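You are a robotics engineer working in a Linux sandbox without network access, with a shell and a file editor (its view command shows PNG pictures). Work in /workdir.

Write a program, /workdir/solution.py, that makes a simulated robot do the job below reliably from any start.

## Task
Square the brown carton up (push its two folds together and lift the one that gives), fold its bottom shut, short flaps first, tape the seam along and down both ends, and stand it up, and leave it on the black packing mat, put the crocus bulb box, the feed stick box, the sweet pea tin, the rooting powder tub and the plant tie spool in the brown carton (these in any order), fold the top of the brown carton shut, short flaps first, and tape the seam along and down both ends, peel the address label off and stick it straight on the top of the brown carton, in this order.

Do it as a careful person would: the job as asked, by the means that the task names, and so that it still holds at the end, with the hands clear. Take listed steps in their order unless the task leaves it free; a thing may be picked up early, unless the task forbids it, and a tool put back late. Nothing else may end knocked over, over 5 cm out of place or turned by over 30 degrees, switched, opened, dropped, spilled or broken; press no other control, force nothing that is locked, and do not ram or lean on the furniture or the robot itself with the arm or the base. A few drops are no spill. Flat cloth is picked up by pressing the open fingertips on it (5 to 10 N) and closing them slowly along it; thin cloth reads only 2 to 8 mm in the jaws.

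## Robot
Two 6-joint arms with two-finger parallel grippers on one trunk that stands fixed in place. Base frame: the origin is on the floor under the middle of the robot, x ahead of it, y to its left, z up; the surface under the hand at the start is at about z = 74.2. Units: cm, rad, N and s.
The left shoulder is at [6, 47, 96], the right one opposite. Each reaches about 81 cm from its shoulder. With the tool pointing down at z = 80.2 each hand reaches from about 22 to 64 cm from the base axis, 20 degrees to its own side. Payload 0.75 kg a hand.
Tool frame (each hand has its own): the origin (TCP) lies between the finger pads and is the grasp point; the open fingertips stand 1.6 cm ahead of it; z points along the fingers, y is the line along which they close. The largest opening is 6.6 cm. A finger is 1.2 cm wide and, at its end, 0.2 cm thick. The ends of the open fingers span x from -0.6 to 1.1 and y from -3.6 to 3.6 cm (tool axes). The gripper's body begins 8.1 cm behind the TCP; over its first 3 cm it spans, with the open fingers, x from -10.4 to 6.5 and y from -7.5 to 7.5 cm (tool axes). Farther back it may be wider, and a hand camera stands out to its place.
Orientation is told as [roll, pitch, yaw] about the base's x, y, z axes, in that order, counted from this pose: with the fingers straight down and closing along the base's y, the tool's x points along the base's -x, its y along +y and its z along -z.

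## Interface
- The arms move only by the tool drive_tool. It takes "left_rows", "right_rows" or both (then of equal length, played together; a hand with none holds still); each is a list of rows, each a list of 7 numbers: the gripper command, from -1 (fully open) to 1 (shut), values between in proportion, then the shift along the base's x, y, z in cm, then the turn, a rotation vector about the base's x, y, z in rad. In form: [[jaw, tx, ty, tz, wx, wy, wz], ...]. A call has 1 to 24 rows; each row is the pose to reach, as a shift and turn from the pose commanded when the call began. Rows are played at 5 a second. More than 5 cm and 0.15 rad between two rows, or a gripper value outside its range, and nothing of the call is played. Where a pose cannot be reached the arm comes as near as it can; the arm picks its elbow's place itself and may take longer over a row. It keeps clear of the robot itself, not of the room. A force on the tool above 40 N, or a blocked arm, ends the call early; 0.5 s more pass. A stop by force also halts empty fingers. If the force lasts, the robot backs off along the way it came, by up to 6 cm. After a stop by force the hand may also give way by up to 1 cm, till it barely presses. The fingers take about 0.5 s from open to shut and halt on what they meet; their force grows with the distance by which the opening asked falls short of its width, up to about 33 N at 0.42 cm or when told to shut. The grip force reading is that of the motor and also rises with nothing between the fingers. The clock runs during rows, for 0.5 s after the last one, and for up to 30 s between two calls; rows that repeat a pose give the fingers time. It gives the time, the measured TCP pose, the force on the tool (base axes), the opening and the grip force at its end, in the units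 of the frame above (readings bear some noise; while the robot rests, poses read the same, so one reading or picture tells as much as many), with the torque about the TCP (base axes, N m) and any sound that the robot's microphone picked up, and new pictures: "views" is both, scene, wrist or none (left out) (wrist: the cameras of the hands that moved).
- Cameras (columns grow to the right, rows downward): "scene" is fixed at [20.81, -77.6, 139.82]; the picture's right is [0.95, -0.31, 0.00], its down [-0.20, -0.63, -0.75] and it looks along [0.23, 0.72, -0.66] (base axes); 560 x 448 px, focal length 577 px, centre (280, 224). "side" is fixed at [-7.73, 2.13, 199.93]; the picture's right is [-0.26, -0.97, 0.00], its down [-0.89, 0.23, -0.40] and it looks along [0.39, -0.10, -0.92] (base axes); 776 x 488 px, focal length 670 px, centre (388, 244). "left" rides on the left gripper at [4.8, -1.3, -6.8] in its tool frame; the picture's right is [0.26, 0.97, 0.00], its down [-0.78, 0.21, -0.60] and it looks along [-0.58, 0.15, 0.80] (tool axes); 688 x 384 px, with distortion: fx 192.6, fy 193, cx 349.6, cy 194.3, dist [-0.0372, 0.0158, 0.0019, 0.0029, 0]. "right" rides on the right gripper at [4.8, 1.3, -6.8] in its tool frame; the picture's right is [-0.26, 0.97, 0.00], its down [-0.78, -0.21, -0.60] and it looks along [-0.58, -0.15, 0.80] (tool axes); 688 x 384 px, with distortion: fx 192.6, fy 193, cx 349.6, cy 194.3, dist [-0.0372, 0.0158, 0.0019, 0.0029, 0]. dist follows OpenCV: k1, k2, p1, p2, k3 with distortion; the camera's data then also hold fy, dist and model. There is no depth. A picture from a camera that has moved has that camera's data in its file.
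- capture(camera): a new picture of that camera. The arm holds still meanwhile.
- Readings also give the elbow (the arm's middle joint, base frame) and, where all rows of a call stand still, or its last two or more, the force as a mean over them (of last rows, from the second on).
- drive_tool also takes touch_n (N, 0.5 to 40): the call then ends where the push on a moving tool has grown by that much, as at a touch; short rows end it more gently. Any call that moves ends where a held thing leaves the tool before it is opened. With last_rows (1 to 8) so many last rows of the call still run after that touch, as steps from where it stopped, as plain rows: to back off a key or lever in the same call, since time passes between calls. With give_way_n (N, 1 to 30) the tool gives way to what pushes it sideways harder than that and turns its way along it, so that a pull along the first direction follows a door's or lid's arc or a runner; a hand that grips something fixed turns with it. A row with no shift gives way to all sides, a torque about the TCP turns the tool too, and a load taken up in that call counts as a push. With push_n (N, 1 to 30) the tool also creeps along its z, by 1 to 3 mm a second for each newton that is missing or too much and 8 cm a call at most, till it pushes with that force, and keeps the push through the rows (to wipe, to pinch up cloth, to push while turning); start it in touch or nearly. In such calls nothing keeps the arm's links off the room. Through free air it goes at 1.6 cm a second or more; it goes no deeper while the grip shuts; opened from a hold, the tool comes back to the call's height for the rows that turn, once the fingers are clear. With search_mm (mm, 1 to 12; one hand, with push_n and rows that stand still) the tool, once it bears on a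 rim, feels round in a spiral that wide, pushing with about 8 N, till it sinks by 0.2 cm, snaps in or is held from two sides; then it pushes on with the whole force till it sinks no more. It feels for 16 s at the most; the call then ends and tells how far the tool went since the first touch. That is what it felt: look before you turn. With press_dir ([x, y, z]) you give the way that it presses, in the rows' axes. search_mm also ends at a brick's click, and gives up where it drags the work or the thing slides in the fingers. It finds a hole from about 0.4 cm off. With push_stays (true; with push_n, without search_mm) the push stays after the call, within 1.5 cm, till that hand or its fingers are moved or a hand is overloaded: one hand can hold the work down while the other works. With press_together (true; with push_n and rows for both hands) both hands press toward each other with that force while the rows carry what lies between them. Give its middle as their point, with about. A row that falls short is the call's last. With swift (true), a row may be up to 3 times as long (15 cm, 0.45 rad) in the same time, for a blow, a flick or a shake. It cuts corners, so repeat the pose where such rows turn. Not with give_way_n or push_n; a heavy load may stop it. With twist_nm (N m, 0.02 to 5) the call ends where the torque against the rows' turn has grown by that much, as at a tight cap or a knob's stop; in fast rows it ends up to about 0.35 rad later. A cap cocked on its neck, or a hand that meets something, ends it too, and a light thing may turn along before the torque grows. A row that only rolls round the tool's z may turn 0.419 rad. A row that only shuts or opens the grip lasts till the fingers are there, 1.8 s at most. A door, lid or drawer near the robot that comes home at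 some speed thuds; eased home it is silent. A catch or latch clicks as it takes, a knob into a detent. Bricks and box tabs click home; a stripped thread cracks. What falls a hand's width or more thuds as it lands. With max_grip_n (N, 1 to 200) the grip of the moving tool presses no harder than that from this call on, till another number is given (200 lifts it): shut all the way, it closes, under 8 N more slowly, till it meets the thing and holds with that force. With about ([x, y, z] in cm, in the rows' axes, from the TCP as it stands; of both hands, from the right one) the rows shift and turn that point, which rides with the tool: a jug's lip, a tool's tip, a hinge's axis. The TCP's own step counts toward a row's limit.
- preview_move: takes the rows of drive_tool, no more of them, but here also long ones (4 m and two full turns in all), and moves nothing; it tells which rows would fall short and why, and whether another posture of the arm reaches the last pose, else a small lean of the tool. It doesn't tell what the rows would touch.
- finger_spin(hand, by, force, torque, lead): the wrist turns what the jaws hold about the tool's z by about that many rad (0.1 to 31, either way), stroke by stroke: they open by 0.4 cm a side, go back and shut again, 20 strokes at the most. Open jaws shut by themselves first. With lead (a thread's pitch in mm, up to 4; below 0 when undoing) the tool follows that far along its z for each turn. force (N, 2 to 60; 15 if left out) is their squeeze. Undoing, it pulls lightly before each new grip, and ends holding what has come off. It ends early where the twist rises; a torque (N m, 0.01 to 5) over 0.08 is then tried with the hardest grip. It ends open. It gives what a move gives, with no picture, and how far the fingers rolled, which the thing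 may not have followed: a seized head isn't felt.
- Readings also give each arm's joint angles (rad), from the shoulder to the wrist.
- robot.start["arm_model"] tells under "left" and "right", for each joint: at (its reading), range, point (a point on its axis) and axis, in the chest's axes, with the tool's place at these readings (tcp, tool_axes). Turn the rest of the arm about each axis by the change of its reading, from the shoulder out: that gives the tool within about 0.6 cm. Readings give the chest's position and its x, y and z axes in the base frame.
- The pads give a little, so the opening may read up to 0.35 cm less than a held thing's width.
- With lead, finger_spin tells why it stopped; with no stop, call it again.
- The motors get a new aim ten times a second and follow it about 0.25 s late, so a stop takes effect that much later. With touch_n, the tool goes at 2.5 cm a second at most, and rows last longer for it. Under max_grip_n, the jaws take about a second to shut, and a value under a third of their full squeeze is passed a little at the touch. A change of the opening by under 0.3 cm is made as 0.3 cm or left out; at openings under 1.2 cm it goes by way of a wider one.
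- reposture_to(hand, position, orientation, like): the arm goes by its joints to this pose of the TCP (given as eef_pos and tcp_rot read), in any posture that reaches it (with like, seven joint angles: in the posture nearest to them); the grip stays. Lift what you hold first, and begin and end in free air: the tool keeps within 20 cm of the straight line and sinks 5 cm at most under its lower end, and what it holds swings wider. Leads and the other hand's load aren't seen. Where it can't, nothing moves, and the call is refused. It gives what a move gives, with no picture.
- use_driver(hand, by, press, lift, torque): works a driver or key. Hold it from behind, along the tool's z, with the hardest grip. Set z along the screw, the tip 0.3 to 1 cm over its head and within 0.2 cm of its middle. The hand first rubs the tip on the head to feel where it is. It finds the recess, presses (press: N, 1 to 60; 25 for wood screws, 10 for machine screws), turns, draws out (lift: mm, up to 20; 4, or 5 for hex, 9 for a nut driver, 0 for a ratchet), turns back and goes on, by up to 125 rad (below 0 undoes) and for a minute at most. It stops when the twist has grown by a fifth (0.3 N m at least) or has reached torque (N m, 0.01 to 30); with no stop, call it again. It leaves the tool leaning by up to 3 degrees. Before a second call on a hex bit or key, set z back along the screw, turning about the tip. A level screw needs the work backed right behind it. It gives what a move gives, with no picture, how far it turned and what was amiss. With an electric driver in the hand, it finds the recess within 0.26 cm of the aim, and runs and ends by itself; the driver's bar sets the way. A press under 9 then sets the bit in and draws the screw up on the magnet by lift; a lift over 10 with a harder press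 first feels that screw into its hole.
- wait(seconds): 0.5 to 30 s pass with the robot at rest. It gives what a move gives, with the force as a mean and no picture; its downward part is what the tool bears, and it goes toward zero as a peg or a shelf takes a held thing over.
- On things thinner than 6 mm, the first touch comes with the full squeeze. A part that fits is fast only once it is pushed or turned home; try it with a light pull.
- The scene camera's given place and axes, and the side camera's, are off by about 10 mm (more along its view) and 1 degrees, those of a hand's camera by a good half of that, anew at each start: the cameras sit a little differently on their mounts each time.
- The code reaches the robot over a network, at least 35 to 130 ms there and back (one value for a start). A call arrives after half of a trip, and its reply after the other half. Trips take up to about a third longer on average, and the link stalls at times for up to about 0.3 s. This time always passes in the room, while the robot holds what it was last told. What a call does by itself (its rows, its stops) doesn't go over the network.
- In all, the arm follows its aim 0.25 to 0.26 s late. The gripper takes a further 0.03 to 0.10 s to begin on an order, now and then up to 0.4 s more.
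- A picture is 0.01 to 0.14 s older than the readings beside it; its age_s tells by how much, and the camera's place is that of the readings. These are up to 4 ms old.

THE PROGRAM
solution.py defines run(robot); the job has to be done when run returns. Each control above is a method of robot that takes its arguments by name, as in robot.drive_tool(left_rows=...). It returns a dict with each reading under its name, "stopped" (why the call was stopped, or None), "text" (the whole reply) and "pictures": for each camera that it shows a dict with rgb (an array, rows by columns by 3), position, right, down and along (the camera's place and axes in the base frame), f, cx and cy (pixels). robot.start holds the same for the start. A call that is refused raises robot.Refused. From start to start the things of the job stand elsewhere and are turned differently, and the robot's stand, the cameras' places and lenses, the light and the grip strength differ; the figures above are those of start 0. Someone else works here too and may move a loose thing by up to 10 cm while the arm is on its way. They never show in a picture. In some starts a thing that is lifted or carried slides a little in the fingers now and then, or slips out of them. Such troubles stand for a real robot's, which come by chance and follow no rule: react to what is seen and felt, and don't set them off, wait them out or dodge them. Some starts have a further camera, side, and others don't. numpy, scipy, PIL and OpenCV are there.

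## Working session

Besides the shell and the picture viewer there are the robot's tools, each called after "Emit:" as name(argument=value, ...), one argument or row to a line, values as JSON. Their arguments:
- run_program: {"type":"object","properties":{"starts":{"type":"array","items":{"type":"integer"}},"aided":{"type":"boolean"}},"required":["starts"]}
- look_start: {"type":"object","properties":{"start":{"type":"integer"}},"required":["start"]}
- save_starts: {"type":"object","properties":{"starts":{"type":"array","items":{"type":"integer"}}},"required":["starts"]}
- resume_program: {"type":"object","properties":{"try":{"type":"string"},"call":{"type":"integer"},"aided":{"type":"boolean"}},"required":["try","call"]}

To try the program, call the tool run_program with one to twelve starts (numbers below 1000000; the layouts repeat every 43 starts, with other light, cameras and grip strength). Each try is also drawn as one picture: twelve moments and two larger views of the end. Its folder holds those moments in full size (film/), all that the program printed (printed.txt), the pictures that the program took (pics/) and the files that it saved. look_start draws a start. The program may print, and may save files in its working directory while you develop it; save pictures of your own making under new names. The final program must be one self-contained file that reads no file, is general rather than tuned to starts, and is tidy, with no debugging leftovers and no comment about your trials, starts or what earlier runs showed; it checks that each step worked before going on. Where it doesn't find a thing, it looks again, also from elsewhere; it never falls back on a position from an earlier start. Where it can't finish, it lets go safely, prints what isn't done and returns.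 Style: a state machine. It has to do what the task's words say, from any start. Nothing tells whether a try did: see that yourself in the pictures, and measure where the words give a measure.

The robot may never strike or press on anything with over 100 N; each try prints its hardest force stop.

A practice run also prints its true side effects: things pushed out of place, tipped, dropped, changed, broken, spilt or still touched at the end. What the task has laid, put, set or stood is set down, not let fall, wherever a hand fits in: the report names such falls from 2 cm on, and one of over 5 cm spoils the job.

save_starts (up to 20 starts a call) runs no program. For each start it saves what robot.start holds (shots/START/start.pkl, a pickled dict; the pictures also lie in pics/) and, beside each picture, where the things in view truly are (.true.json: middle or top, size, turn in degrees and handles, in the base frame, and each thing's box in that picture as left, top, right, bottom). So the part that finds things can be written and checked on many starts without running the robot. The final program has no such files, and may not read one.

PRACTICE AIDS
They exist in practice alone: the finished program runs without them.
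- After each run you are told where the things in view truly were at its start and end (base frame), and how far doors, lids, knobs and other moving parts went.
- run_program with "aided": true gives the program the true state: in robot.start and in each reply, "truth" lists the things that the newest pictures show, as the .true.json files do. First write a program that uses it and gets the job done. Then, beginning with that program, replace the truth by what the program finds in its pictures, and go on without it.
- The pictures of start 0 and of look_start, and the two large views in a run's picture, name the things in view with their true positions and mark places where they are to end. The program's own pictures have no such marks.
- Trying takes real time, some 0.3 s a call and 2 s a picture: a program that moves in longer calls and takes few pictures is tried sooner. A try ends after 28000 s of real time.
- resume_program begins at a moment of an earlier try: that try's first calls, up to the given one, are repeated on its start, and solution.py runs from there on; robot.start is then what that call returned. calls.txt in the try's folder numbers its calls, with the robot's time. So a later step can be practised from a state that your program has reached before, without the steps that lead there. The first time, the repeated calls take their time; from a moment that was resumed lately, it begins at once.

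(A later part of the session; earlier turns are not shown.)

```bash
cd /workdir; for s in 78 62 86; do echo == $s; grep -n -i -A12 "put_label_on" runs/200_start$s/log.txt | head -40 | cut -c1-200; done
```

```text
== 78
153:== #626 t1061 r1024 put_label_on
154-#630 see label [ 62.  -26.4   0.8] q1.8 moved 0.1 None
155-#639 pinched r [0.4 0.1 0.7] w0.00 
156-#641 peeled r [-0.   0.  -0.4] w0.00 
157-#645 over r [ 0.1 -0.  -0.1] w0.00 
158-#646 see label [ 63.9 -27.1  -1. ] q0.0 moved 2.0 None
159-#648 laid r [-0.  -0.1 -0. ] w0.00 
160-  #652 REACH right row 8 (row 8: the arm would meet the robot's body; short by 0.3 cm and 0.0 rad)
161:put_label_on: an arm was stopped (out of reach)
162-#673 see label [ 66.5 -14.8  -2.2] q0.6 moved 12.5 None
163-#673 see label [ 70.2 -12.5  70.3] q0.6 moved 16.2 None
164-#673 see label [ 70.1 -12.6  63.6] q0.6 moved 0.4 None
165-#677 see label [ 66.2 -14.7  -0.6] q0.7 moved 12.5 None
166-#677 see label [ 70.2 -12.5  67.9] q0.6 moved 16.2 None
167-#677 see label [ 70.3 -12.5  67.9] q0.6 moved 0.3 None
168-#681 see label [ 68.  -14.3  25.1] q0.6 moved 13.5 None
169-#681 see label [ 70.3 -12.4  71.8] q0.7 moved 16.3 None
170-#681 see label [ 70.4 -12.3  73.5] q0.6 moved 0.1 None
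171-#685 see label [ 68.2 -14.2  26. ] q0.6 moved 13.7 None
172-#685 see label [ 70.4 -12.4  73.1] q0.7 moved 16.3 None
173-#685 see label [ 70.5 -12.3  74.3] q0.6 moved 0.0 None
174:put_label_on: the label is not to be seen
175-#700 see label [ 68.6 -14.   25.9] q0.6 moved 14.0 None
176-#700 see label [ 70.3 -12.5  70.9] q0.6 moved 16.2 None
177-#700 see label [ 70.2 -12.7  64.4] q0.6 moved 0.3 None
178-#704 see label [ 68.6 -14.   25.8] q0.6 moved 14.0 None
179-#704 see label [ 70.3 -12.4  72.5] q0.6 moved 16.3 None
180-#704 see label [ 70.3 -12.5  67.9] q0.6 moved 0.3 None
181-#708 see label [ 67.9 -14.3  24. ] q0.6 moved 13.5 None
182-#708 see label [ 70.3 -12.4  71.9] q0.6 moved 16.3 None
183-#708 see label [ 70.6 -12.2  76.1] q0.6 moved 0.4 None
184-#712 see label [ 68.4 -14.   28.7] q0.6 moved 14.0 None
185-#712 see label [ 70.4 -12.4  73.7] q0.7 moved 16.3 None
186-#712 see label [ 70.9 -11.1  85.8] q0.7 moved 0.2 None
187:put_label_on: the label is not to be seen
188-#727 see label [ 68.5 -14.1  25.7] q0.6 moved 13.9 None
189-#727 see label [ 70.3 -12.4  71.5] q0.6 moved 16.3 None
190-#727 see label [ 70.3 -12.6  64.7] q0.6 moved 0.3 None
191-#731 see label [ 68.4 -14.1  25.8] q0.6 moved 13.9 None
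192-#731 see label [ 70.3 -12.5  70.9] q0.6 moved 16.2 None
== 62
157:== #630 t1119 r1068 put_label_on
158-#634 see label [ 61.7 -32.1  -0. ] q1.8 moved 0.1 None
159-#641 pinched r [0.3 0.2 0.8] w0.00 
160-#643 peeled r [-0.  -0.  -0.3] w0.00 
161-#647 over r [ 0.  -0.1 -0.1] w0.00 
162-#648 see label [ 64.2 -22.7   0.3] q0.8 moved 9.7 None
163-#650 laid r [ 0.  -0.1 -0. ] w0.00 
164-  #655 REACH right row 1 (row 1: the arm would meet the robot's body; short by 0.6 cm and 0.0 rad)
165:put_label_on: an arm was stopped (out of reach)
166-#676 see label [ 66.6 -20.8  15.6] q0.7 moved 12.3 None
167-#676 see label [ 70.9 -16.8  82.8] q0.6 moved 17.8 None
168-#676 see label [65.8 -4.7  1.1] q0.9 moved 0.0 None
169-#680 see label [ 66.6 -20.9  15.9] q0.7 moved 12.3 None
170-#680 see label [ 71.  -16.8  83.1] q0.6 moved 17.8 None
171-#680 see label [65.8 -4.7  0.8] q0.9 moved 0.1 None
172-#684 see label [ 68.2 -19.4  32. ] q0.6 moved 14.2 None
173-#684 see label [ 70.9 -16.7  80.8] q0.7 moved 18.0 None
174-#684 see label [ 72.9 -15.8  -1.5] q0.9 moved 0.1 None
175-#688 see label [ 70.7 -18.   57.7] q0.7 moved 16.7 None
176-#688 see label [ 71.  -16.2  84.2] q0.8 moved 18.4 None
177-#688 see label [65.8 -4.8  0.4] q0.9 moved 0.0 None
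178:put_label_on: the label is not to be seen
179-#703 see label [ 66.6 -20.8  16. ] q0.7 moved 12.3 None
180-#703 see label [ 70.9 -16.8  83.1] q0.6 moved 17.9 None
181-#703 see label [67.6 -3.1 65.1] q0.7 moved 0.0 None
182-#707 see label [ 66.6 -20.8  15. ] q0.7 moved 12.2 None
183-#707 see label [ 71.  -16.7  83.6] q0.6 moved 17.9 None
184-#707 see label [65.8 -4.7  0.9] q0.8 moved 0.0 None
185-#711 see label [ 67.9 -19.6  31.4] q0.7 moved 13.9 None
186-#711 see label [ 70.9 -16.6  80.6] q0.8 moved 18.0 None
187-#711 see label [65.8 -4.8  0.6] q0.8 moved 0.0 None
188-#715 see label [ 70.8 -17.9  57.8] q0.7 moved 16.9 None
189-#715 see label [ 71.  -15.9  86.3] q0.8 moved 18.7 None
190-#715 see label [65.8 -4.7  1.2] q0.8 moved 0.0 None
191:put_label_on: the label is not to be seen
192-#730 see label [ 68.  -20.3  23.3] q0.6 moved 13.4 None
193-#730 see label [ 70.9 -16.8  83.6] q0.6 moved 17.8 None
194-#730 see label [65.8 -4.6  1.1] q0.9 moved 0.0 None
195-#734 see label [ 66.5 -20.9  15.7] q0.7 moved 12.2 None
196-#734 see label [ 71.  -16.8  83. ] q0.6 moved 17.9 None
== 86
164:== #685 t1145 r1091 put_label_on
165-#689 see label [ 61.9 -31.2   0.5] q1.8 moved 0.1 None
166-#696 pinched r [0.4 0.1 0.6] w0.00 
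167-#698 peeled r [-0.   0.2 -0.2] w0.00 
168-#702 over r [-0.  -0.1 -0.1] w0.00 
169-#703 see label [ 64.7 -33.3   0. ] q0.2 moved 3.5 None
170-#705 laid r [ 0.1 -0.1 -0.1] w0.00 
171-  #710 REACH right row 1 (row 1: the arm would meet the robot's body; short by 0.4 cm and 0.0 rad)
172:put_label_on: an arm was stopped (out of reach)
173-#732 see label [ 71.2 -20.1 -23.3] q0.6 moved 14.5 None
174-#732 see label [ 70.  -17.8  65.3] q0.7 moved 15.7 None
175-#732 see label [ 60.9  27.8 -74.2] q0.7 moved 0.1 None
176-#736 see label [ 68.8 -18.7  22.8] q0.5 moved 14.4 None
177-#736 see label [ 70.1 -17.8  64.7] q0.7 moved 15.7 None
178-#736 see label [ 60.7  28.1 -82.3] q0.7 moved 0.1 None
179-#740 see label [ 68.8 -18.1  34.8] q0.6 moved 14.8 None
180-#740 see label [ 70.1 -17.9  67.8] q0.7 moved 15.7 None
181-#740 see label [ 70.1 -17.8  68. ] q0.7 moved 0.1 None
182-#744 see label [ 69.  -18.   34.3] q0.6 moved 15.0 None
183-#744 see label [ 70.2 -17.9  67.3] q0.7 moved 15.7 None
184-#744 see label [ 70.2 -17.8  67.3] q0.7 moved 0.1 None
185:put_label_on: the label is not to be seen
186-#759 see label [ 71.  -19.2 -31.7] q0.3 moved 15.0 None
187-#759 see label [ 70.  -17.8  63.4] q0.7 moved 15.7 None
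188-#759 see label [ 60.8  27.8 -75.8] q0.7 moved 0.3 None
189-#763 see label [ 67.5 -19.4 -10. ] q0.5 moved 13.1 None
190-#763 see label [ 70.  -17.8  63.4] q0.7 moved 15.7 None
191-#763 see label [ 60.9  27.6 -72. ] q0.7 moved 0.0 None
192-#767 see label [ 68.9 -18.1  33.5] q0.5 moved 14.9 None
193-#767 see label [ 70.2 -17.9  67.1] q0.7 moved 15.7 None
194-#767 see label [ 70.2 -17.9  67.2] q0.7 moved 0.1 None
195-#771 see label [ 69.  -18.   35.4] q0.6 moved 15.0 None
196-#771 see label [ 70.2 -17.9  67.4] q0.7 moved 15.7 None
197-#771 see label [ 70.2 -17.8  67.4] q0.7 moved 0.0 None
198:put_label_on: the label is not to be seen
199-#786 see label [ 70.5 -19.1 -35.7] q0.3 moved 14.8 None
200-#786 see label [ 70.  -17.8  63.6] q0.7 moved 15.7 None
201-#786 see label [ 60.9  27.7 -73.6] q0.7 moved 0.0 None
202-#790 see label [ 70.9 -19.5 -46.2] q0.4 moved 14.8 None
203-#790 see label [ 70.  -17.8  64.3] q0.7 moved 15.7 None
```

```bash
cd /workdir; cat src/20_arms.py; for s in 78 62 86; do echo == $s; grep -n -B8 "== .* put_label_on" runs/200_start$s/log.txt | head -12 | cut -c1-200; done
```

```text
# ---------------------------------------------------------------------------- arm control

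STIFFNESS = vec(86, 265, 227, 70, 75, 15)                   # of the joints, N m / rad
FRICTION = {'left': vec(.0051, .0098, .0083, .0025, .0022, .006),       # by which they trail, rad
            'right': vec(.0062, .0062, .0098, .0025, .0022, .003)}
SAG = {'left': vec(.007, .002, .009, .001), 'right': vec(.0005, -.0005, .006, .0027)}
SOFTNESS = vec(1, 1, 1, 3.3, 3, 3)
ROW_SHIFT, ROW_TURN = 4.9, 0.147

Goal = namedtuple('Goal', 'place tool opening point', defaults=(FULL_WIDTH, TIP))


class Arm:
    """One arm: where it truly is, where it should be, and the command that brings it there.

    The arm is built a little differently from what the robot is told, sags, and trails by friction.
    All poses here are true ones; only `aim`, the pose last commanded, is in the robot's own terms.
    """

    def __init__(self, side, reply):
        self.side = side
        self.told, self.true = Linkage(side), Linkage(side)
        self.bias = np.zeros(6)         # what is left of the trailing, learned in free air
        self.drift = np.zeros(6)        # the way each joint last went, -1 to 1
        self.point = TIP                # of the tool: places and forces are told for it
        self.empty_hand()
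        self.read(reply)
        self.opening = self.width
        self.restart()

    def empty_hand(self):
        self.load, self.carried = (0.0, ZERO), np.zeros((0, 4))

    def read(self, reply):
        def reading(name):
            return np.array(reply[self.side + '_' + name], float)
        tool = Rotation.from_euler('xyz', reading('tcp_rot')).as_matrix() @ DOWN
        coarse = np.delete(reading('joint angles'), 2)
        fine = self.told.inverse(reading('eef_pos'), tool, coarse)
        self.q = fine if fine is not None and norm(fine - coarse) < 0.05 else coarse
        self.p, self.tool = self.true.forward(self.q)
        self.width, self.grip = float(reading('gripper_width')), float(reading('gripper_force'))
        self.push = norm(reading('contact_force'))

    def restart(self, aim=None):
        """Go on from where the arm stands, under a command that may be only roughly known."""
        self.aim, self.unsure = aim or self.told.forward(self.q), aim is None
        self.goal, self.goal_q, self.force = (self.p, self.tool), self.q.copy(), ZERO
        self.drift = np.zeros(6)

    def correct(self, change):
        """Take in a change of the joints' offsets and of the shoulder's place and axes."""
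        true = self.true
        true.offset, true.shoulder = true.offset + change[:6], true.shoulder + change[6:9]
        true.axes = rotation(change[9:]) @ true.axes
        (self.p, self.tool), self.goal = true.forward(self.q), true.forward(self.goal_q)

    def learn(self):
        """Put down to the model whatever the arm, resting in free air, is off its goal."""
        error = self.q - self.goal_q
        if self.unsure:
            self.aim = self.told.forward(self.told.inverse(*self.aim, self.q) + error)
        else:
            self.bias = self.bias + error
        self.goal_q, self.unsure = self.q.copy(), False

    @property
    def bend(self):
        return np.sign(self.goal_q[4])

    @property
    def at(self):
        return self.p + self.tool @ self.point

    @property
    def wanted(self):
        return self.goal[0] + self.goal[1] @ self.point

    def posture(self, p, tool, bend=None):
        q = self.true.posture(p, tool, bend or self.bend, spare=0.012)
        if q is None:
            raise Unreachable('the %s arm cannot reach %s' % (self.side, p.round()))
        return q

    def sag(self, q):
        p, tool, axes, places = self.true.chain(q)
        masses = np.array([places[2], places[3], places[3] + 10 * tool[:, 2],
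                           places[3] + 10 * tool[:, 0], p + tool @ self.load[1]])
        levers = (np.cross(masses[:, None] - places, -Z) * axes).sum(2) / 30
        levers[0, 2:] = levers[1, 3:] = 0
        return SOFTNESS * (np.r_[SAG[self.side], self.load[0]] @ levers)

    def line(self, *stops, step=3.0, opening=None):
        """Rows (opening, TCP, axes, force) that lead the tool's point straight through the stops.

        A stop is (place, axes, force); what is None or left out stays as it was.
        """
        opening = self.opening if opening is None else opening
        old, point, rows = (self.wanted, self.goal[1], self.force), self.point, []
        for stop in stops:
            new = [was if now is None else now for was, now in zip(old, (*stop, None, None))]
            turn = norm(rotvec_of(new[1] @ old[1].T))
            count = int(max((norm(new[0] - old[0]) + turn * norm(point)) / step, turn / 0.1,
                            norm(new[2] - old[2]) / 4) - 1e-6) + 1
            for share in np.arange(1, count + 1) / count:
                place, tool = between(old, new, share)
                rows.append((opening, place - tool @ point, tool, old[2] + (new[2] - old[2]) * share))
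            old = new
        return rows

    def commands(self, rows):
        """For each row the pose to command, and the arm's state after it."""
        q, drift, bias, result = self.goal_q, self.drift, self.bias, []
        for opening, p, tool, force in rows:
            last, q = q, self.true.inverse(p, tool, q)
            if margin(q) < 0:
                raise Unreachable('the %s arm cannot reach %s' % (self.side, p.round()))
            drift = np.clip(drift + (q - last) / 0.0015, -1, 1)
            bias = bias * np.exp(-norm(q - last) / 1.2)
            press = self.true.jacobian(q, self.point)[:3].T @ force / 100 / STIFFNESS
            aim = self.told.forward(q - bias - self.sag(q) + FRICTION[self.side] * drift + press)
            result.append(dict(aim=aim, opening=opening, goal=(p, tool), goal_q=q, drift=drift, bias=bias,
                               force=force))
        return result


class Robot:
    """The two arms, moved in true coordinates."""

    def __init__(self, link):
        self.link = link
        self.left, self.right = self.arms = [Arm(side, link.start) for side in SIGN]
        self.room = {}                  # obstacles by name
        self.rows_per_call = 24
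        self.sounds = ''

    def other(self, arm):
        return self.left if arm is self.right else self.right

    def call(self, control, **arguments):
        try:
            reply = getattr(self.link, control)(**arguments)
        except self.link.Refused as refusal:
            reply = self.link.wait(seconds=0.5)
            for arm in self.arms:
                arm.read(reply)
                arm.restart()
            raise Failed('a call was refused (%s)' % refusal)
        if 'left_eef_pos' in reply:
            for arm in self.arms:
                arm.read(reply)
        self.sounds += str(reply.get('heard') or '')
        return reply

    def play(self, paths, free=()):
        """Play rows on one or both arms. `free` names those that end in free air."""
        length = max(map(len, paths.values()))
        plans = [arm.commands(rows + rows[-1:] * (length - len(rows))) for arm, rows in paths.items()]
        steps, last = [], [arm.aim for arm in paths]
        for states in zip(*plans):
            count = 1 + int(max(max(norm(state['aim'][0] - was[0]) / ROW_SHIFT,
                                    norm(rotvec_of(state['aim'][1] @ was[1].T)) / ROW_TURN)
                                for state, was in zip(states, last)))
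            steps += [[dict(state, aim=between(was, state['aim'], k / count)) for state, was in zip(states, last)]
                      for k in range(1, count + 1)]
            last = [state['aim'] for state in states]
        for first in range(0, len(steps), self.rows_per_call):
            batch = dict(zip(paths, zip(*steps[first:first + self.rows_per_call])))
            reply = self.call('drive_tool', **{arm.side + '_rows': [
                [self.jaw(state['opening']), *(state['aim'][0] - arm.aim[0]).tolist(),
                 *rotvec_of(state['aim'][1] @ arm.aim[1].T).tolist()] for state in states]
                for arm, states in batch.items()})
            for arm, states in batch.items():
                vars(arm).update(states[-1])
            if reply['stopped'] or any('out of reach' in key for key in reply):
                for arm in paths:
                    arm.restart()
                raise Failed('an arm was stopped (%s)' % (reply['stopped'] or 'out of reach'))
        for arm in free:
            arm.learn()

    @staticmethod
    def jaw(opening):
        return float(np.clip(1 - 2 * opening / FULL_WIDTH, -1, 1))

    def move(self, arm, *stops, touching=False, **options):
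        """Lead one hand through the stops; see Arm.line."""
        self.play({arm: arm.line(*stops, **options)}, free=() if touching else [arm])

    def move_both(self, stops, touching=False, **options):
        """Lead both hands through their stops, which the function `stops` gives for an arm."""
        self.play({arm: arm.line(*stops(arm), **options) for arm in self.arms}, free=() if touching else self.arms)

    def shift(self, arm, way, **options):
        self.move(arm, (arm.wanted + way, None, ZERO), **options)

    def settle(self, *arms, within=0.12, times=2):
        """Correct what the arms, in free air, are still off their goals."""
        for _ in range(times):
            off = [arm for arm in arms if norm(arm.at - arm.wanted) > within]
            if off:
                self.play({arm: [(arm.opening, *arm.goal, arm.force)] for arm in off}, free=off)

    def feel(self, arms, way, reach):
        """Lead the hands on in small steps till each, having begun to move, is held back."""
        going = set()
        for _ in range(int(reach / 0.2)):
            before = {arm: arm.at for arm in arms}
            self.play({arm: arm.line((arm.wanted + 0.2 * way,)) for arm in arms})
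            progress = {arm: (arm.at - before[arm]) @ way for arm in arms}
            arms = [arm for arm in arms
                    if progress[arm] > 0.07 or (arm.wanted - arm.at) @ way < (0.2 if arm in going else 0.6)]
            going.update(arm for arm in arms if progress[arm] > 0.12)
            if not arms:
                return
        raise Failed('a hand feels nothing where it should')

    def rise(self, arm, height):
        """Raise a hand by so much in ever smaller steps, so that no joint has to turn back, and let it rest there."""
        level = arm.at[2] + height
        for _ in range(8):
            if level - arm.at[2] > 0.06:
                self.move(arm, (arm.wanted + 0.7 * (level - arm.at[2]) * Z,), touching=True)
        arm.learn()
        arm.goal = arm.p, arm.tool

    def set_opening(self, arm, opening, rows=1):
        arm.opening = opening
        if self.call('drive_tool', **{arm.side + '_rows': [[self.jaw(opening), 0, 0, 0, 0, 0, 0]] * rows})['stopped']:
            arm.restart()

    def wait(self, seconds):
        self.call('wait', seconds=seconds)

    def reposture(self, arm, p, tool, bend):
        """Swing the arm by its joints to a pose, with the wrist bent the given way."""
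        q = arm.posture(p, tool, bend)
        aim = arm.told.forward(q - arm.sag(q))
        self.call('reposture_to', hand=arm.side, position=aim[0].tolist(), like=np.insert(q, 2, 0).tolist(),
                  orientation=Rotation.from_matrix(aim[1] @ DOWN).as_euler('xyz').tolist())
        arm.restart(aim)
        arm.bias = arm.q - q

    def planner(self, arm, opening, other_q=None, skip=()):
        other = self.other(arm)
        other_q = other.goal_q if other_q is None else other_q
        return Planner(arm.true, np.vstack([hand_balls(opening), arm.carried]),
                       [solid for name, solid in self.room.items() if name not in skip],
                       arm_balls(other.true, other_q, np.vstack([hand_balls(other.width), other.carried])))

    def clearance(self, arm, goal, skip=(), spare=0.05):
        """How far the arm would be from all obstacles at a goal; far below zero if that is out of reach."""
        q = arm.true.posture(goal.place - goal.tool @ goal.point, goal.tool, arm.bend, spare)
        return -99.0 if q is None else self.planner(arm, goal.opening, skip=skip).clearance([q])[0, :-1].min()

    def travel(self, goals, speed=1.0):
        """Bring hands to {arm: Goal} round all obstacles, together where that is safe."""
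        paths, balls = {}, []
        ends = {arm: arm.posture(place - tool @ point, tool) for arm, (place, tool, _, point) in goals.items()}
        for arm in sorted(goals, key=lambda arm: -min(5, self.planner(arm, FULL_WIDTH).clearance([ends[arm]])[0, -1])):
            opening, arm.point = goals[arm][2:]
            planner = self.planner(arm, max(arm.width, opening), ends[self.other(arm)] if paths else None)
            way = timed(arm.true, planner.route(arm.goal_q, ends[arm]), speed)
            paths[arm] = [(opening, *arm.true.forward(q), ZERO) for q in way]
            balls.append([arm_balls(arm.true, q, planner.hand) for q in way])
        together = False
        if len(balls) == 2:
            gaps = [ball_gap(*(b[min(k, len(b) - 1)] for b in balls)) for k in range(max(map(len, balls)))]
            together = min(gaps) > min(6, gaps[0] - 0.2, gaps[-1] - 0.2)
        for part in [paths] if together else [{arm: rows} for arm, rows in paths.items()]:
            self.play(part, free=part)


== 78
145-== #590 t994 r977 put_gun_away
146-#601 see tape gun [ 58.1 -50.1   4.4] q1.8 moved 0.6 None
147-== #603 t1023 r994 check_tape
148-#608 see carton [ 38.5  -9.  -52.9  -3.   90.   90.   90.   90. ] q1.8 moved 1.2 carton off [ 0.4 -0.5 -1.1]_[ 32.1 -14.1  79.4] y126 t90 btf90 bw92 ftf90 ltf94 lw87 rtf94 rw87
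149-#reach [array([], dtype=float64), array([5.1, 4.3])]
150-== #612 t1037 r1005 slide_over
151-#617 see carton [ 38.5  -9.  -52.9  -3.   90.   90.   90.   90. ] q1.8 moved 0.0 carton off [ 0.4 -0.5 -1.1]_[ 32.1 -14.1  79.4] y126 t90 btf90 bw92 ftf90 ltf94 lw87 rtf94 rw87
152-#626 see carton [37.1 -6.1 15.3 -2.7 90.  90.  90.  90. ] q1.8 moved 1.3 carton off [ 0.1 -0.2 -1.3]_[ 39.1 -13.7  79.4] y-166 t90 btf90 bw92 ftf90 ltf94 lw87 rtf94 rw87
153:== #626 t1061 r1024 put_label_on
== 62
149-== #591 t1035 r1013 put_gun_away
150-#602 see tape gun [ 57.  -54.8   5.7] q1.7 moved 0.4 None
151-== #604 t1065 r1031 check_tape
152-#609 see carton [ 37.1 -14.6 -49.7  -3.   90.   90.   90.   90. ] q1.7 moved 1.1 carton off [ 0.1 -0.1 -0.3]_[ 31.2 -19.7  79.4] y130 t90 btf90 bw92 ftf90 ltf94 lw87 rtf93 rw87
153-#reach [array([], dtype=float64), array([5.1])]
154-== #615 t1088 r1046 slide_over
155-#622 see carton [ 37.1 -14.6 -49.5  -3.   90.   90.   90.   90. ] q1.8 moved 0.0 carton off [ 0.2 -0.1 -0.5]_[ 31.2 -19.7  79.4] y130 t90 btf90 bw92 ftf90 ltf94 lw87 rtf93 rw87
156-#630 see carton [ 37.5 -12.3  14.7  -2.7  90.   90.   90.   90. ] q1.8 moved 0.8 carton off [0.1 0.3 0.3]_[ 39.5 -19.4  79.4] y-165 t90 btf90 bw92 ftf90 ltf94 lw87 rtf93 rw87
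157:== #630 t1119 r1068 put_label_on
== 86
156-== #650 t1079 r1043 put_gun_away
157-#661 see tape gun [ 57.5 -54.3   5. ] q1.7 moved 0.4 None
158-== #663 t1108 r1061 check_tape
159-#668 see carton [ 37.7 -12.3 -51.4  -3.3  90.   90.   90.   90. ] q1.7 moved 0.8 carton off [ 0.6 -0.6 -0.6]_[ 31.6 -17.9  79.4] y128 t90 btf90 bw92 ftf90 ltf94 lw87 rtf94 rw87
160-#reach [array([], dtype=float64), array([5.1, 5.1])]
161-== #672 t1122 r1072 slide_over
162-#677 see carton [ 37.7 -12.4 -51.4  -3.2  90.   90.   90.   90. ] q1.7 moved 0.0 carton off [ 0.6 -0.6 -0.6]_[ 31.6 -17.9  79.4] y128 t90 btf90 bw92 ftf90 ltf94 lw87 rtf94 rw87
163-#685 see carton [ 37.9 -10.3  15.3  -2.7  90.   90.   90.   90. ] q1.8 moved 0.1 carton off [ 0.  -0.5 -0.3]_[ 40.  -18.2  79.4] y-165 t90 btf90 bw92 ftf90 ltf94 lw87 rtf94 rw87
164:== #685 t1145 r1091 put_label_on
```

```bash
cd /workdir; cat src/30_routes.py; cat src/60_things.py
```

```text
# ---------------------------------------------------------------------------- routes

BODY_BALLS = np.array([[x, y, -9.8, 1.8] for x in (-2, 2) for y in (-5.9, -3, 0, 3, 5.9)]
                      + [[-5.3, 0, -11.5, 2.6], [-8, 1, -11, 2.6], [-8, -1, -11, 2.6], [4.6, 0, -8.6, 2.1],
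                         [0, 0, -13, 3.2], [0, 0, -16.5, 3.2], [0, 0, -20, 3.6]])
CUBE = np.array([[x, y, z] for x in (-.5, .5) for y in (-.5, .5) for z in (-.5, .5)])
FINGER_BALLS = np.array([[0, .2, 1, .7], [-.1, .55, -.8, 1.1], [-.3, 1, -3.2, 1.7], [-.5, 1.4, -6.2, 2.2]])


class Solid:
    """A box or cylinder to keep clear of."""

    def __init__(self, centre, size, axes=np.eye(3), round=False):
        self.centre, self.half, self.axes, self.round = vec(*centre), vec(*size) / 2, axes, round

    def corners(self, spare=0.0):
        return self.centre + (2 * CUBE * (self.half + spare)) @ self.axes.T

    def distance(self, points):
        p = np.abs((points - self.centre) @ self.axes)
        d = p - self.half
        if self.round:
            d = np.stack([np.hypot(p[..., 0], p[..., 1]) - self.half[0], d[..., 2]], -1)
        return np.linalg.norm(np.maximum(d, 0), axis=-1) + np.minimum(d.max(-1), 0)


class Solids(list):
    def distance(self, points):
        return np.min([solid.distance(points) for solid in self], 0)


def hand_balls(opening):
    """Balls (x, y, z, radius) that cover the hand, in tool axes."""
    finger = FINGER_BALLS + [0, opening / 2, 0, 0]
    return np.vstack([finger, finger * [1, -1, 1, 1], BODY_BALLS])


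def arm_balls(linkage, q, hand):
    """Balls that cover the hand and the arm at joint angles q."""
    p, tool, _, (shoulder, _, elbow, wrist, _, _) = linkage.chain(q)
    shares = np.linspace(0, 1, 7)[1:, None]
    links = np.vstack([wrist + (elbow - wrist) * shares, elbow + (shoulder - elbow) * shares[:4]])
    return np.vstack([np.c_[p + hand[:, :3] @ tool.T, hand[:, 3]], np.c_[links, np.full(len(links), 3.6)]])


def ball_gap(a, b):
    """The least distance between the balls a, or each set of them, and the balls b."""
    return (np.linalg.norm(a[..., None, :3] - b[:, :3], axis=-1) - a[..., 3:] - b[:, 3]).min((-2, -1))


class Planner:
    """Finds a way for one arm between solids and past the other arm."""

    def __init__(self, linkage, hand, solids, other_arm):
        self.linkage, self.hand, self.solids, self.other_arm = linkage, hand, solids, other_arm
        self.ends, self.gap, self.slope = [], 0.0, 0.0

    def clearance(self, way):
        """For each posture, its distance from each solid and, last, from the other arm."""
        balls = np.array([arm_balls(self.linkage, q, self.hand) for q in way])
        gaps = [(solid.distance(balls[..., :3]) - balls[..., 3]).min(1) for solid in self.solids]
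        return np.array(gaps + [ball_gap(balls, self.other_arm) - 1.0]).T

    def is_clear(self, way):
        """A way must keep the gap, but may close in on something as it nears an end that lies close to it."""
        if way is None:
            return False
        places = np.array([self.linkage.forward(q)[0] for q in way])
        needs = [gaps + self.slope * np.linalg.norm(places - place, axis=1)[:, None] for place, gaps in self.ends]
        return (self.clearance(way) > np.minimum(self.gap, np.min(needs, 0))).all()

    def straight(self, start, end):
        a, b, way = self.linkage.forward(start), self.linkage.forward(end), [start]
        count = int(max(norm(b[0] - a[0]) / 2, norm(rotvec_of(b[1] @ a[1].T)) / 0.08)) + 1
        for share in np.arange(1, count + 1) / count:
            q = self.linkage.inverse(*between(a, b, share), way[-1])
            if margin(q) < 0.04 or q[4] * np.sign(start[4]) < 0.2 or np.abs(q - way[-1]).max() > 0.25:
                return None
            way.append(q)
        return np.array(way) if np.abs(way[-1] - end).max() < 0.01 else None

    def leg(self, start, end):
        """A clear way that is straight for the hand or else for the joints, or None."""
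        way = self.straight(start, end)
        if self.is_clear(way):
            return way
        way = np.linspace(start, end, int(np.abs((end - start) * [1, 1, 1, .5, .6, .4]).max() / 0.05) + 2)
        return way if self.is_clear(way) else None

    def route(self, start, end):
        """Postures from start to end, with ample room if there is such a way."""
        self.ends = [(self.linkage.forward(q)[0], self.clearance([q])[0] - 0.15) for q in (start, end)]
        check(self.ends[1][1][-1] > -1.5, 'the other arm is in the way')
        for self.gap, self.slope, attempts in ((4, 0.3, 60), (2.5, 0.15, 120), (1.5, 0, 800)):
            way = self.arch(start, end)
            way = self.search(start, end, attempts) if way is None else way
            if way is not None:
                return way
        raise Unreachable('an arm finds no way')

    def arch(self, start, end):
        """The lowest clear way that goes up, across and down, or None."""
        def lift(q, height):
            p, tool = self.linkage.forward(q)
            top = self.linkage.posture(p + height * Z, tool, np.sign(q[4])) if height else q
            return None if top is None else self.leg(q, top) if height else q[None]

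        ups, downs = ([(height, lift(q, height)) for height in (0, 5, 10, 16)] for q in (start, end))
        for (_, up), (_, down) in sorted(product(ups, downs), key=lambda pair: pair[0][0] + pair[1][0]):
            across = None if up is None or down is None else self.leg(up[-1], down[-1])
            if across is not None:
                return np.vstack([up[:-1], across, down[-2::-1]])

    def search(self, start, end, attempts):
        """A clear way found by growing two trees toward each other, or None."""
        rng, trees, found = np.random.default_rng(0), [[start[None]], [end[None]]], []
        for attempt in range(attempts):
            tree, other = trees[attempt % 2], trees[1 - attempt % 2]
            stem = tree[rng.integers(len(tree))]
            share = rng.uniform(0, 0.6) * (rng.random() < 0.7)
            p, tool = self.linkage.forward(stem[-1] + share * (other[0][0] - stem[-1]))
            q = self.linkage.posture(p + (rng.normal(size=3) + 0.8 * Z) * rng.uniform(2, 9),
                                     rotation(rng.normal(size=3) * 0.15) @ tool, np.sign(start[4]))
            twig = self.leg(stem[-1], q) if q is not None and self.is_clear([q]) else None
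            if twig is None:
                continue
            tree.append(np.vstack([stem, twig[1:]]))
            for far in (other[0], min(other, key=lambda branch: norm(branch[-1] - q))):
                bridge = self.leg(q, far[-1])
                if bridge is not None:
                    way = np.vstack([tree[-1], bridge[1:], far[-2::-1]])
                    found.append(way[::-1] if attempt % 2 else way)
                    break
            if len(found) >= 4:
                break
        if not found:
            return None
        way = min(found, key=len)
        for _ in range(12):
            i, j = sorted(rng.integers(len(way), size=2))
            cut = self.leg(way[i], way[j]) if j > i + 3 else None
            if cut is not None and len(cut) <= j - i:
                way = np.vstack([way[:i], cut, way[j + 1:]])
        return way


def timed(linkage, way, speed):
    """Space the postures of a way one row apart, with a gentle start and end."""
    poses = [linkage.forward(q) for q in way]
    times = np.r_[0, np.cumsum([max(norm(b[0] - a[0]) / 4.0, norm(rotvec_of(b[1] @ a[1].T)) / 0.125,
                                    np.abs(change).max() / 0.16) / speed
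                                for a, b, change in zip(poses, poses[1:], np.diff(way, axis=0))])]
    pace = np.r_[0.5, np.ones(int(times[-1])), 0.6, 0.25]
    return [vec(*(np.interp(t, times, way[:, joint]) for joint in range(6)))
            for t in np.cumsum(pace) / pace.sum() * times[-1]]


# ---------------------------------------------------------------------------- the things

CARD = dict(card=1, tape=1, yellow=0)
ROLLER = vec(18.6, 3.36, 0)             # of the tape gun, from where its handle is held, in tool axes


class Thing:
    """A thing made of parts (palette, faces in its own axes), and the pose (x, y, yaw) it was last seen at."""

    slack = (8,)                        # degrees of doubt in its angles for each cm in its place

    def __init__(self, name, size, parts, period=180.0, middle=(0, 0), least=0.4):
        self.name, self.size, self.period, self.middle, self.least = name, vec(*size), period, vec(*middle, 0), least
        self.palettes, self.faces = zip(*parts)
        self.pose, self.base, self.least_area = None, TABLE_Z, 0.4 * size[0] * size[1]
        if not period:
            self.slack = (0,)

    @property
    def axes(self):
        return about(Z, self.pose[2])

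    @property
    def place(self):
        return vec(*self.pose[:3], self.base)

    @property
    def flat(self):
        return self.size[2] < 2

    @property
    def centre(self):
        return vec(*self.pose[:2], self.base + self.size[2] / 2) + self.axes @ self.middle

    def shapes(self, poses):
        return [posed(faces + self.base * Z, poses) for faces in self.faces]

    def solid(self):
        return Solid(self.centre, self.size, self.axes, round=not self.period)

    def refine(self, views, guess, spread, judge=min, **options):
        """The pose near the guess that fits best, and how well: above 1 if it is the thing.

        `judge` picks the part that counts; on the carton that is the last, which has the thing's own colour.
        """
        pose, contrasts, areas = fit(views, self.palettes, self.shapes, guess, spread * vec(1, 1, *self.slack), **options)
        marks = contrasts / self.least
        return pose, min(marks[-1] if self.base > MAT_Z else judge(marks), areas.max() / self.least_area)

    def track(self, views, guess=None, spread=1.0, **options):
        """Look for the thing near a guess, by default where it was; True if it is seen there."""
        pose, quality = self.refine(views, self.pose if guess is None else guess, spread, **options)
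        if quality > 1:
            self.take(pose)
        return quality > 1

    def take(self, pose):
        self.pose = pose

    def find(self, views, box, taken=()):
        """Look for the thing anywhere in the box (x0, x1, y0, y1), except on the taken solids."""
        if self.faces[0] is None:
            guesses = [self.pose + np.pad(way, (0, len(self.pose) - 2)) for way in product((-7, 0, 7), repeat=2)]
            best = max((self.refine(views, guess, 2, rounds=8) for guess in guesses), key=lambda result: result[1])
            return self.track(views, best[0])
        heights = [self.base + faces[..., 2].max() for faces in self.faces]
        best = (None, 0.0)
        for place in likely_places(views, self.palettes, heights, min(self.size[:2]), box, taken, 3):
            for yaw in np.arange(0, self.period or 1, 60):
                trial = self.refine(views, (*(place - about(Z, yaw)[:2] @ self.middle), yaw), 2, rounds=8)
                best = max(best, trial, key=lambda result: result[1])
            if best[1] > 1.3:
                break
        return best[1] > 0.5 and self.track(views, (*best[0][:2], wrap(best[0][2], self.period or 1)), 0.6)


def printed_box(name, colour, size):
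    faces = block((-size[0] / 2, size[0] / 2), (-size[1] / 2, size[1] / 2), (0, size[2]))
    return Thing(name, size, [({colour: 1, 'pale': 1, 'dark': 0}, faces), ({colour: 1}, faces)], least=0.18)


def goods():
    """What goes into the carton, in the order of packing."""
    return [printed_box('feed stick box', 'yellow', (10, 4.5, 2.4)),
            printed_box('crocus bulb box', 'purple', (9, 5.5, 4)),
            printed_box('sweet pea tin', 'blue', (7.5, 5, 2.2)),
            Thing('rooting powder tub', (4.4, 4.4, 4), [(dict(red=1), drum(2.2, (3.2, 4)))], period=0),
            Thing('plant tie spool', (4.5, 4.5, 4), [(dict(card=1), drum(2.25, (3.7, 4))),
                                                     (dict(twine=1), drum(2.0, (0.3, 3.7)))], period=0, least=(0.25, 0.08))]


class TapeGun(Thing):
    """The gun as it lies on its side. Its origin is the roller and its handle points along -x."""

    HUB = vec(-10.3, 6.35, 0)

    def __init__(self):
        red = np.concatenate([block((-29.2, -16.3), (2.55, 4.55), (1.5, 4.45)), drum(3.6, (5.3, 5.5), 12) + self.HUB])
        super().__init__('tape gun', (31, 5.6, 5.6), [(dict(red=1), red)], period=360, middle=(-14, 2), least=0.5)
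        self.least_area = 35

    def solid(self):
        hub = vec(*self.pose[:2], self.centre[2]) + self.axes @ self.HUB
        return Solids([super().solid(), Solid(hub, (11.2, 11.2, 5.6), round=True)])

    @staticmethod
    def seat(views, arm):
        """How the gun sits in the arm's fingers: how far it has slid along the tool's x and z, and swivelled about its y."""
        handle = block((-10.6, 2.3), (-1, 1), (-1.2, 1.7))
        tape = np.concatenate([drum(5.6, (-2.15, 2.65), 12) + vec(8.3, -3, 0), drum(1.5, (-2.15, 2.65)) + ROLLER])

        def shapes(poses):
            axes = arm.tool @ Rotation.from_rotvec(poses[:, 3:], degrees=True).as_matrix()
            return [np.einsum('cij,fkj->cfki', axes, faces) + (arm.p + poses[:, :3] @ arm.tool.T)[:, None, None]
                    for faces in (handle, tape)]

        pose, contrasts, _ = fit(views, [dict(red=1, dark=0), dict(tape=1, card=-0.5, dark=0)], shapes,
                                 (0, 0, -2, 0, 1, 0), (0.3, 0.2, 0.8, 1.5, 3, 1.5), on_bench=False, rounds=20)
        check(contrasts.min() > 0.15, 'the tape gun is not to be seen in the hand')
        return min(0, pose[0] - 0.15), pose[2], pose[4]


def packing_mat():
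    mat = Thing('mat', (30, 44, 0.2), [(dict(dark=1, card=0.3), block((-15, 15), (-22, 22), (0, 0.2))[5:])], least=0.2)
    mat.slack = (0.5,)
    return mat


def address_label():
    faces = block((-5.7, 5.7), (-3.8, 3.8), (0, 7.5))[5:]
    return Thing('label', (11.4, 7.6, 7.5), [(dict(pale=1, dark=-0.6), faces)])


def flat_carton():
    """Its x runs from the bottom flaps to the top flaps; its two folds lie at the ends of y."""
    faces = np.concatenate([block((-12.55, 12.55), (-18.2, 18.2), (0.2, 1.1)), block((-5, 5), (-18.6, 18.6), (0.2, 1.1))])
    return Thing('carton', (25, 37, 1.3), [(CARD, faces)], least=0.5)


class Tube(Thing):
    """The carton on its front wall. Its pose is that wall's, and the angle at which the end walls rise."""

    slack = (3, 6)

    def __init__(self, pose):
        super().__init__('carton', (25, 30, 16), [(CARD, None)], least=0.55)
        self.pose = pose

    def shapes(self, poses):
        rise = 15.35 * (np.outer(sin(poses[:, 3]), Z) - np.outer(cos(poses[:, 3]), Y))
        ring = np.stack([0 * rise + 11.2 * Y, 0 * rise - 11.2 * Y, rise - 11.2 * Y, rise + 11.2 * Y], 1) + (MAT_Z + 0.2) * Z
        ahead = np.roll(ring, 1, 1)
        return [posed(np.stack([ring - 12.55 * X, ring + 12.55 * X, ahead + 12.55 * X, ahead - 12.55 * X], 2), poses)]

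    @property
    def back_wall(self):
        return vec(*self.pose[:2], MAT_Z + 0.2) + self.axes @ (15.35 * vec(0, -cos(self.pose[3]), sin(self.pose[3])))

    def solid(self):
        return Solid(at_height((self.back_wall[:2] + self.pose[:2]) / 2, 82), (25, 23 + 15 * abs(cos(self.pose[3])), 16), self.axes)


HALF_LENGTH, HALF_WIDTH, FLAP = 11.35, 7.85, 7.5
UPRIGHT_RIM, UPTURNED_RIM = 84.6, 91.8


class Carton(Thing):
    """The carton as it stands. Its pose also has its skew and how far its four upper flaps lean in.

    Its own axes are e along the seam, n across it, and z; the flaps are those at +e, -e, +n and -n.
    """

    def __init__(self, rim, pose):
        super().__init__('carton', (2 * HALF_LENGTH, 2 * HALF_WIDTH, rim - TABLE_Z), [(CARD, None)], least=0.5)
        self.rim, self.pose, self.flaps_seen = rim, vec(*pose), None

    def take(self, pose):
        """Outlines tell the flaps' angles only roughly, so these are kept apart."""
        self.pose[:4], self.flaps_seen = pose[:4], pose[4:]

    @property
    def e(self):
        return azimuth(self.pose[2])

    @property
    def n(self):
        return azimuth(self.pose[2] + 90)

    @property
    def flaps(self):
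        return self.pose[4:]

    @property
    def slack(self):
        return (3, 3, *np.where(self.flaps == 90, 0, 10))

    def at(self, s=0.0, n=0.0, up=0.0):
        """A point told from the middle of the rim."""
        return vec(*self.pose[:2], self.rim + up) + s * self.e + n * self.n

    def shapes(self, poses):
        body = block((-HALF_LENGTH, HALF_LENGTH), (-HALF_WIDTH, HALF_WIDTH), (MAT_Z + 0.1, self.rim))
        faces = list(np.repeat(body[:4 if self.rim == UPTURNED_RIM else 5, None], len(poses), 1))
        for angle, out, far, half, up in zip(poses[:, 4:].T, (X, -X, Y, -Y), (11.25, 11.25, 7.75, 7.75),
                                             (7.15, 7.15, 10.65, 10.65), (0, 0, 0.35, 0.35)):
            ends = out * far + (self.rim + up) * Z + np.outer([1, -1, -1, 1], np.cross(Z, out)) * half
            faces.append(ends + (np.outer(cos(angle), Z) - np.outer(sin(angle), out))[:, None] * vec(0, 0, FLAP, FLAP)[:, None])
        faces = np.stack(faces, 1)
        faces[..., 0] += faces[..., 1] * sin(poses[:, 3, None, None])
        return [posed(faces, poses)]

    def tape_reach(self, views, end):
        """How far the tape, which is warmer in colour than the card, goes down an end wall, by each view that shows it."""
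        top, across = self.at(end * HALF_LENGTH), azimuth(self.pose[2] + 90 - self.pose[3])
        points = np.array([top + aside * across - down * Z for aside in (0, -5.5, 5.5) for down in np.arange(1.2, 5.1, 0.2)])
        for view in views:
            colours, seen = view.sample(view.rgb + 5.0, points)
            if seen.all() and end * unit(view.place - top) @ self.e > 0.25:
                warmth = np.log(colours[:, 0] / colours[:, 2]).reshape(3, -1)
                yield 1.1 + 0.2 * np.cumprod(warmth[0] > np.median(warmth[1:]) + 0.25).sum()

    def solid(self):
        flaps = [Solid(face.mean(0), (norm(face[1] - face[0]), 1.5, FLAP), frame(face[2] - face[1], face[1] - face[0]))
                 for face in self.shapes(self.pose[None])[0][0, -4:]]
        return Solids([super().solid()] + flaps)
```

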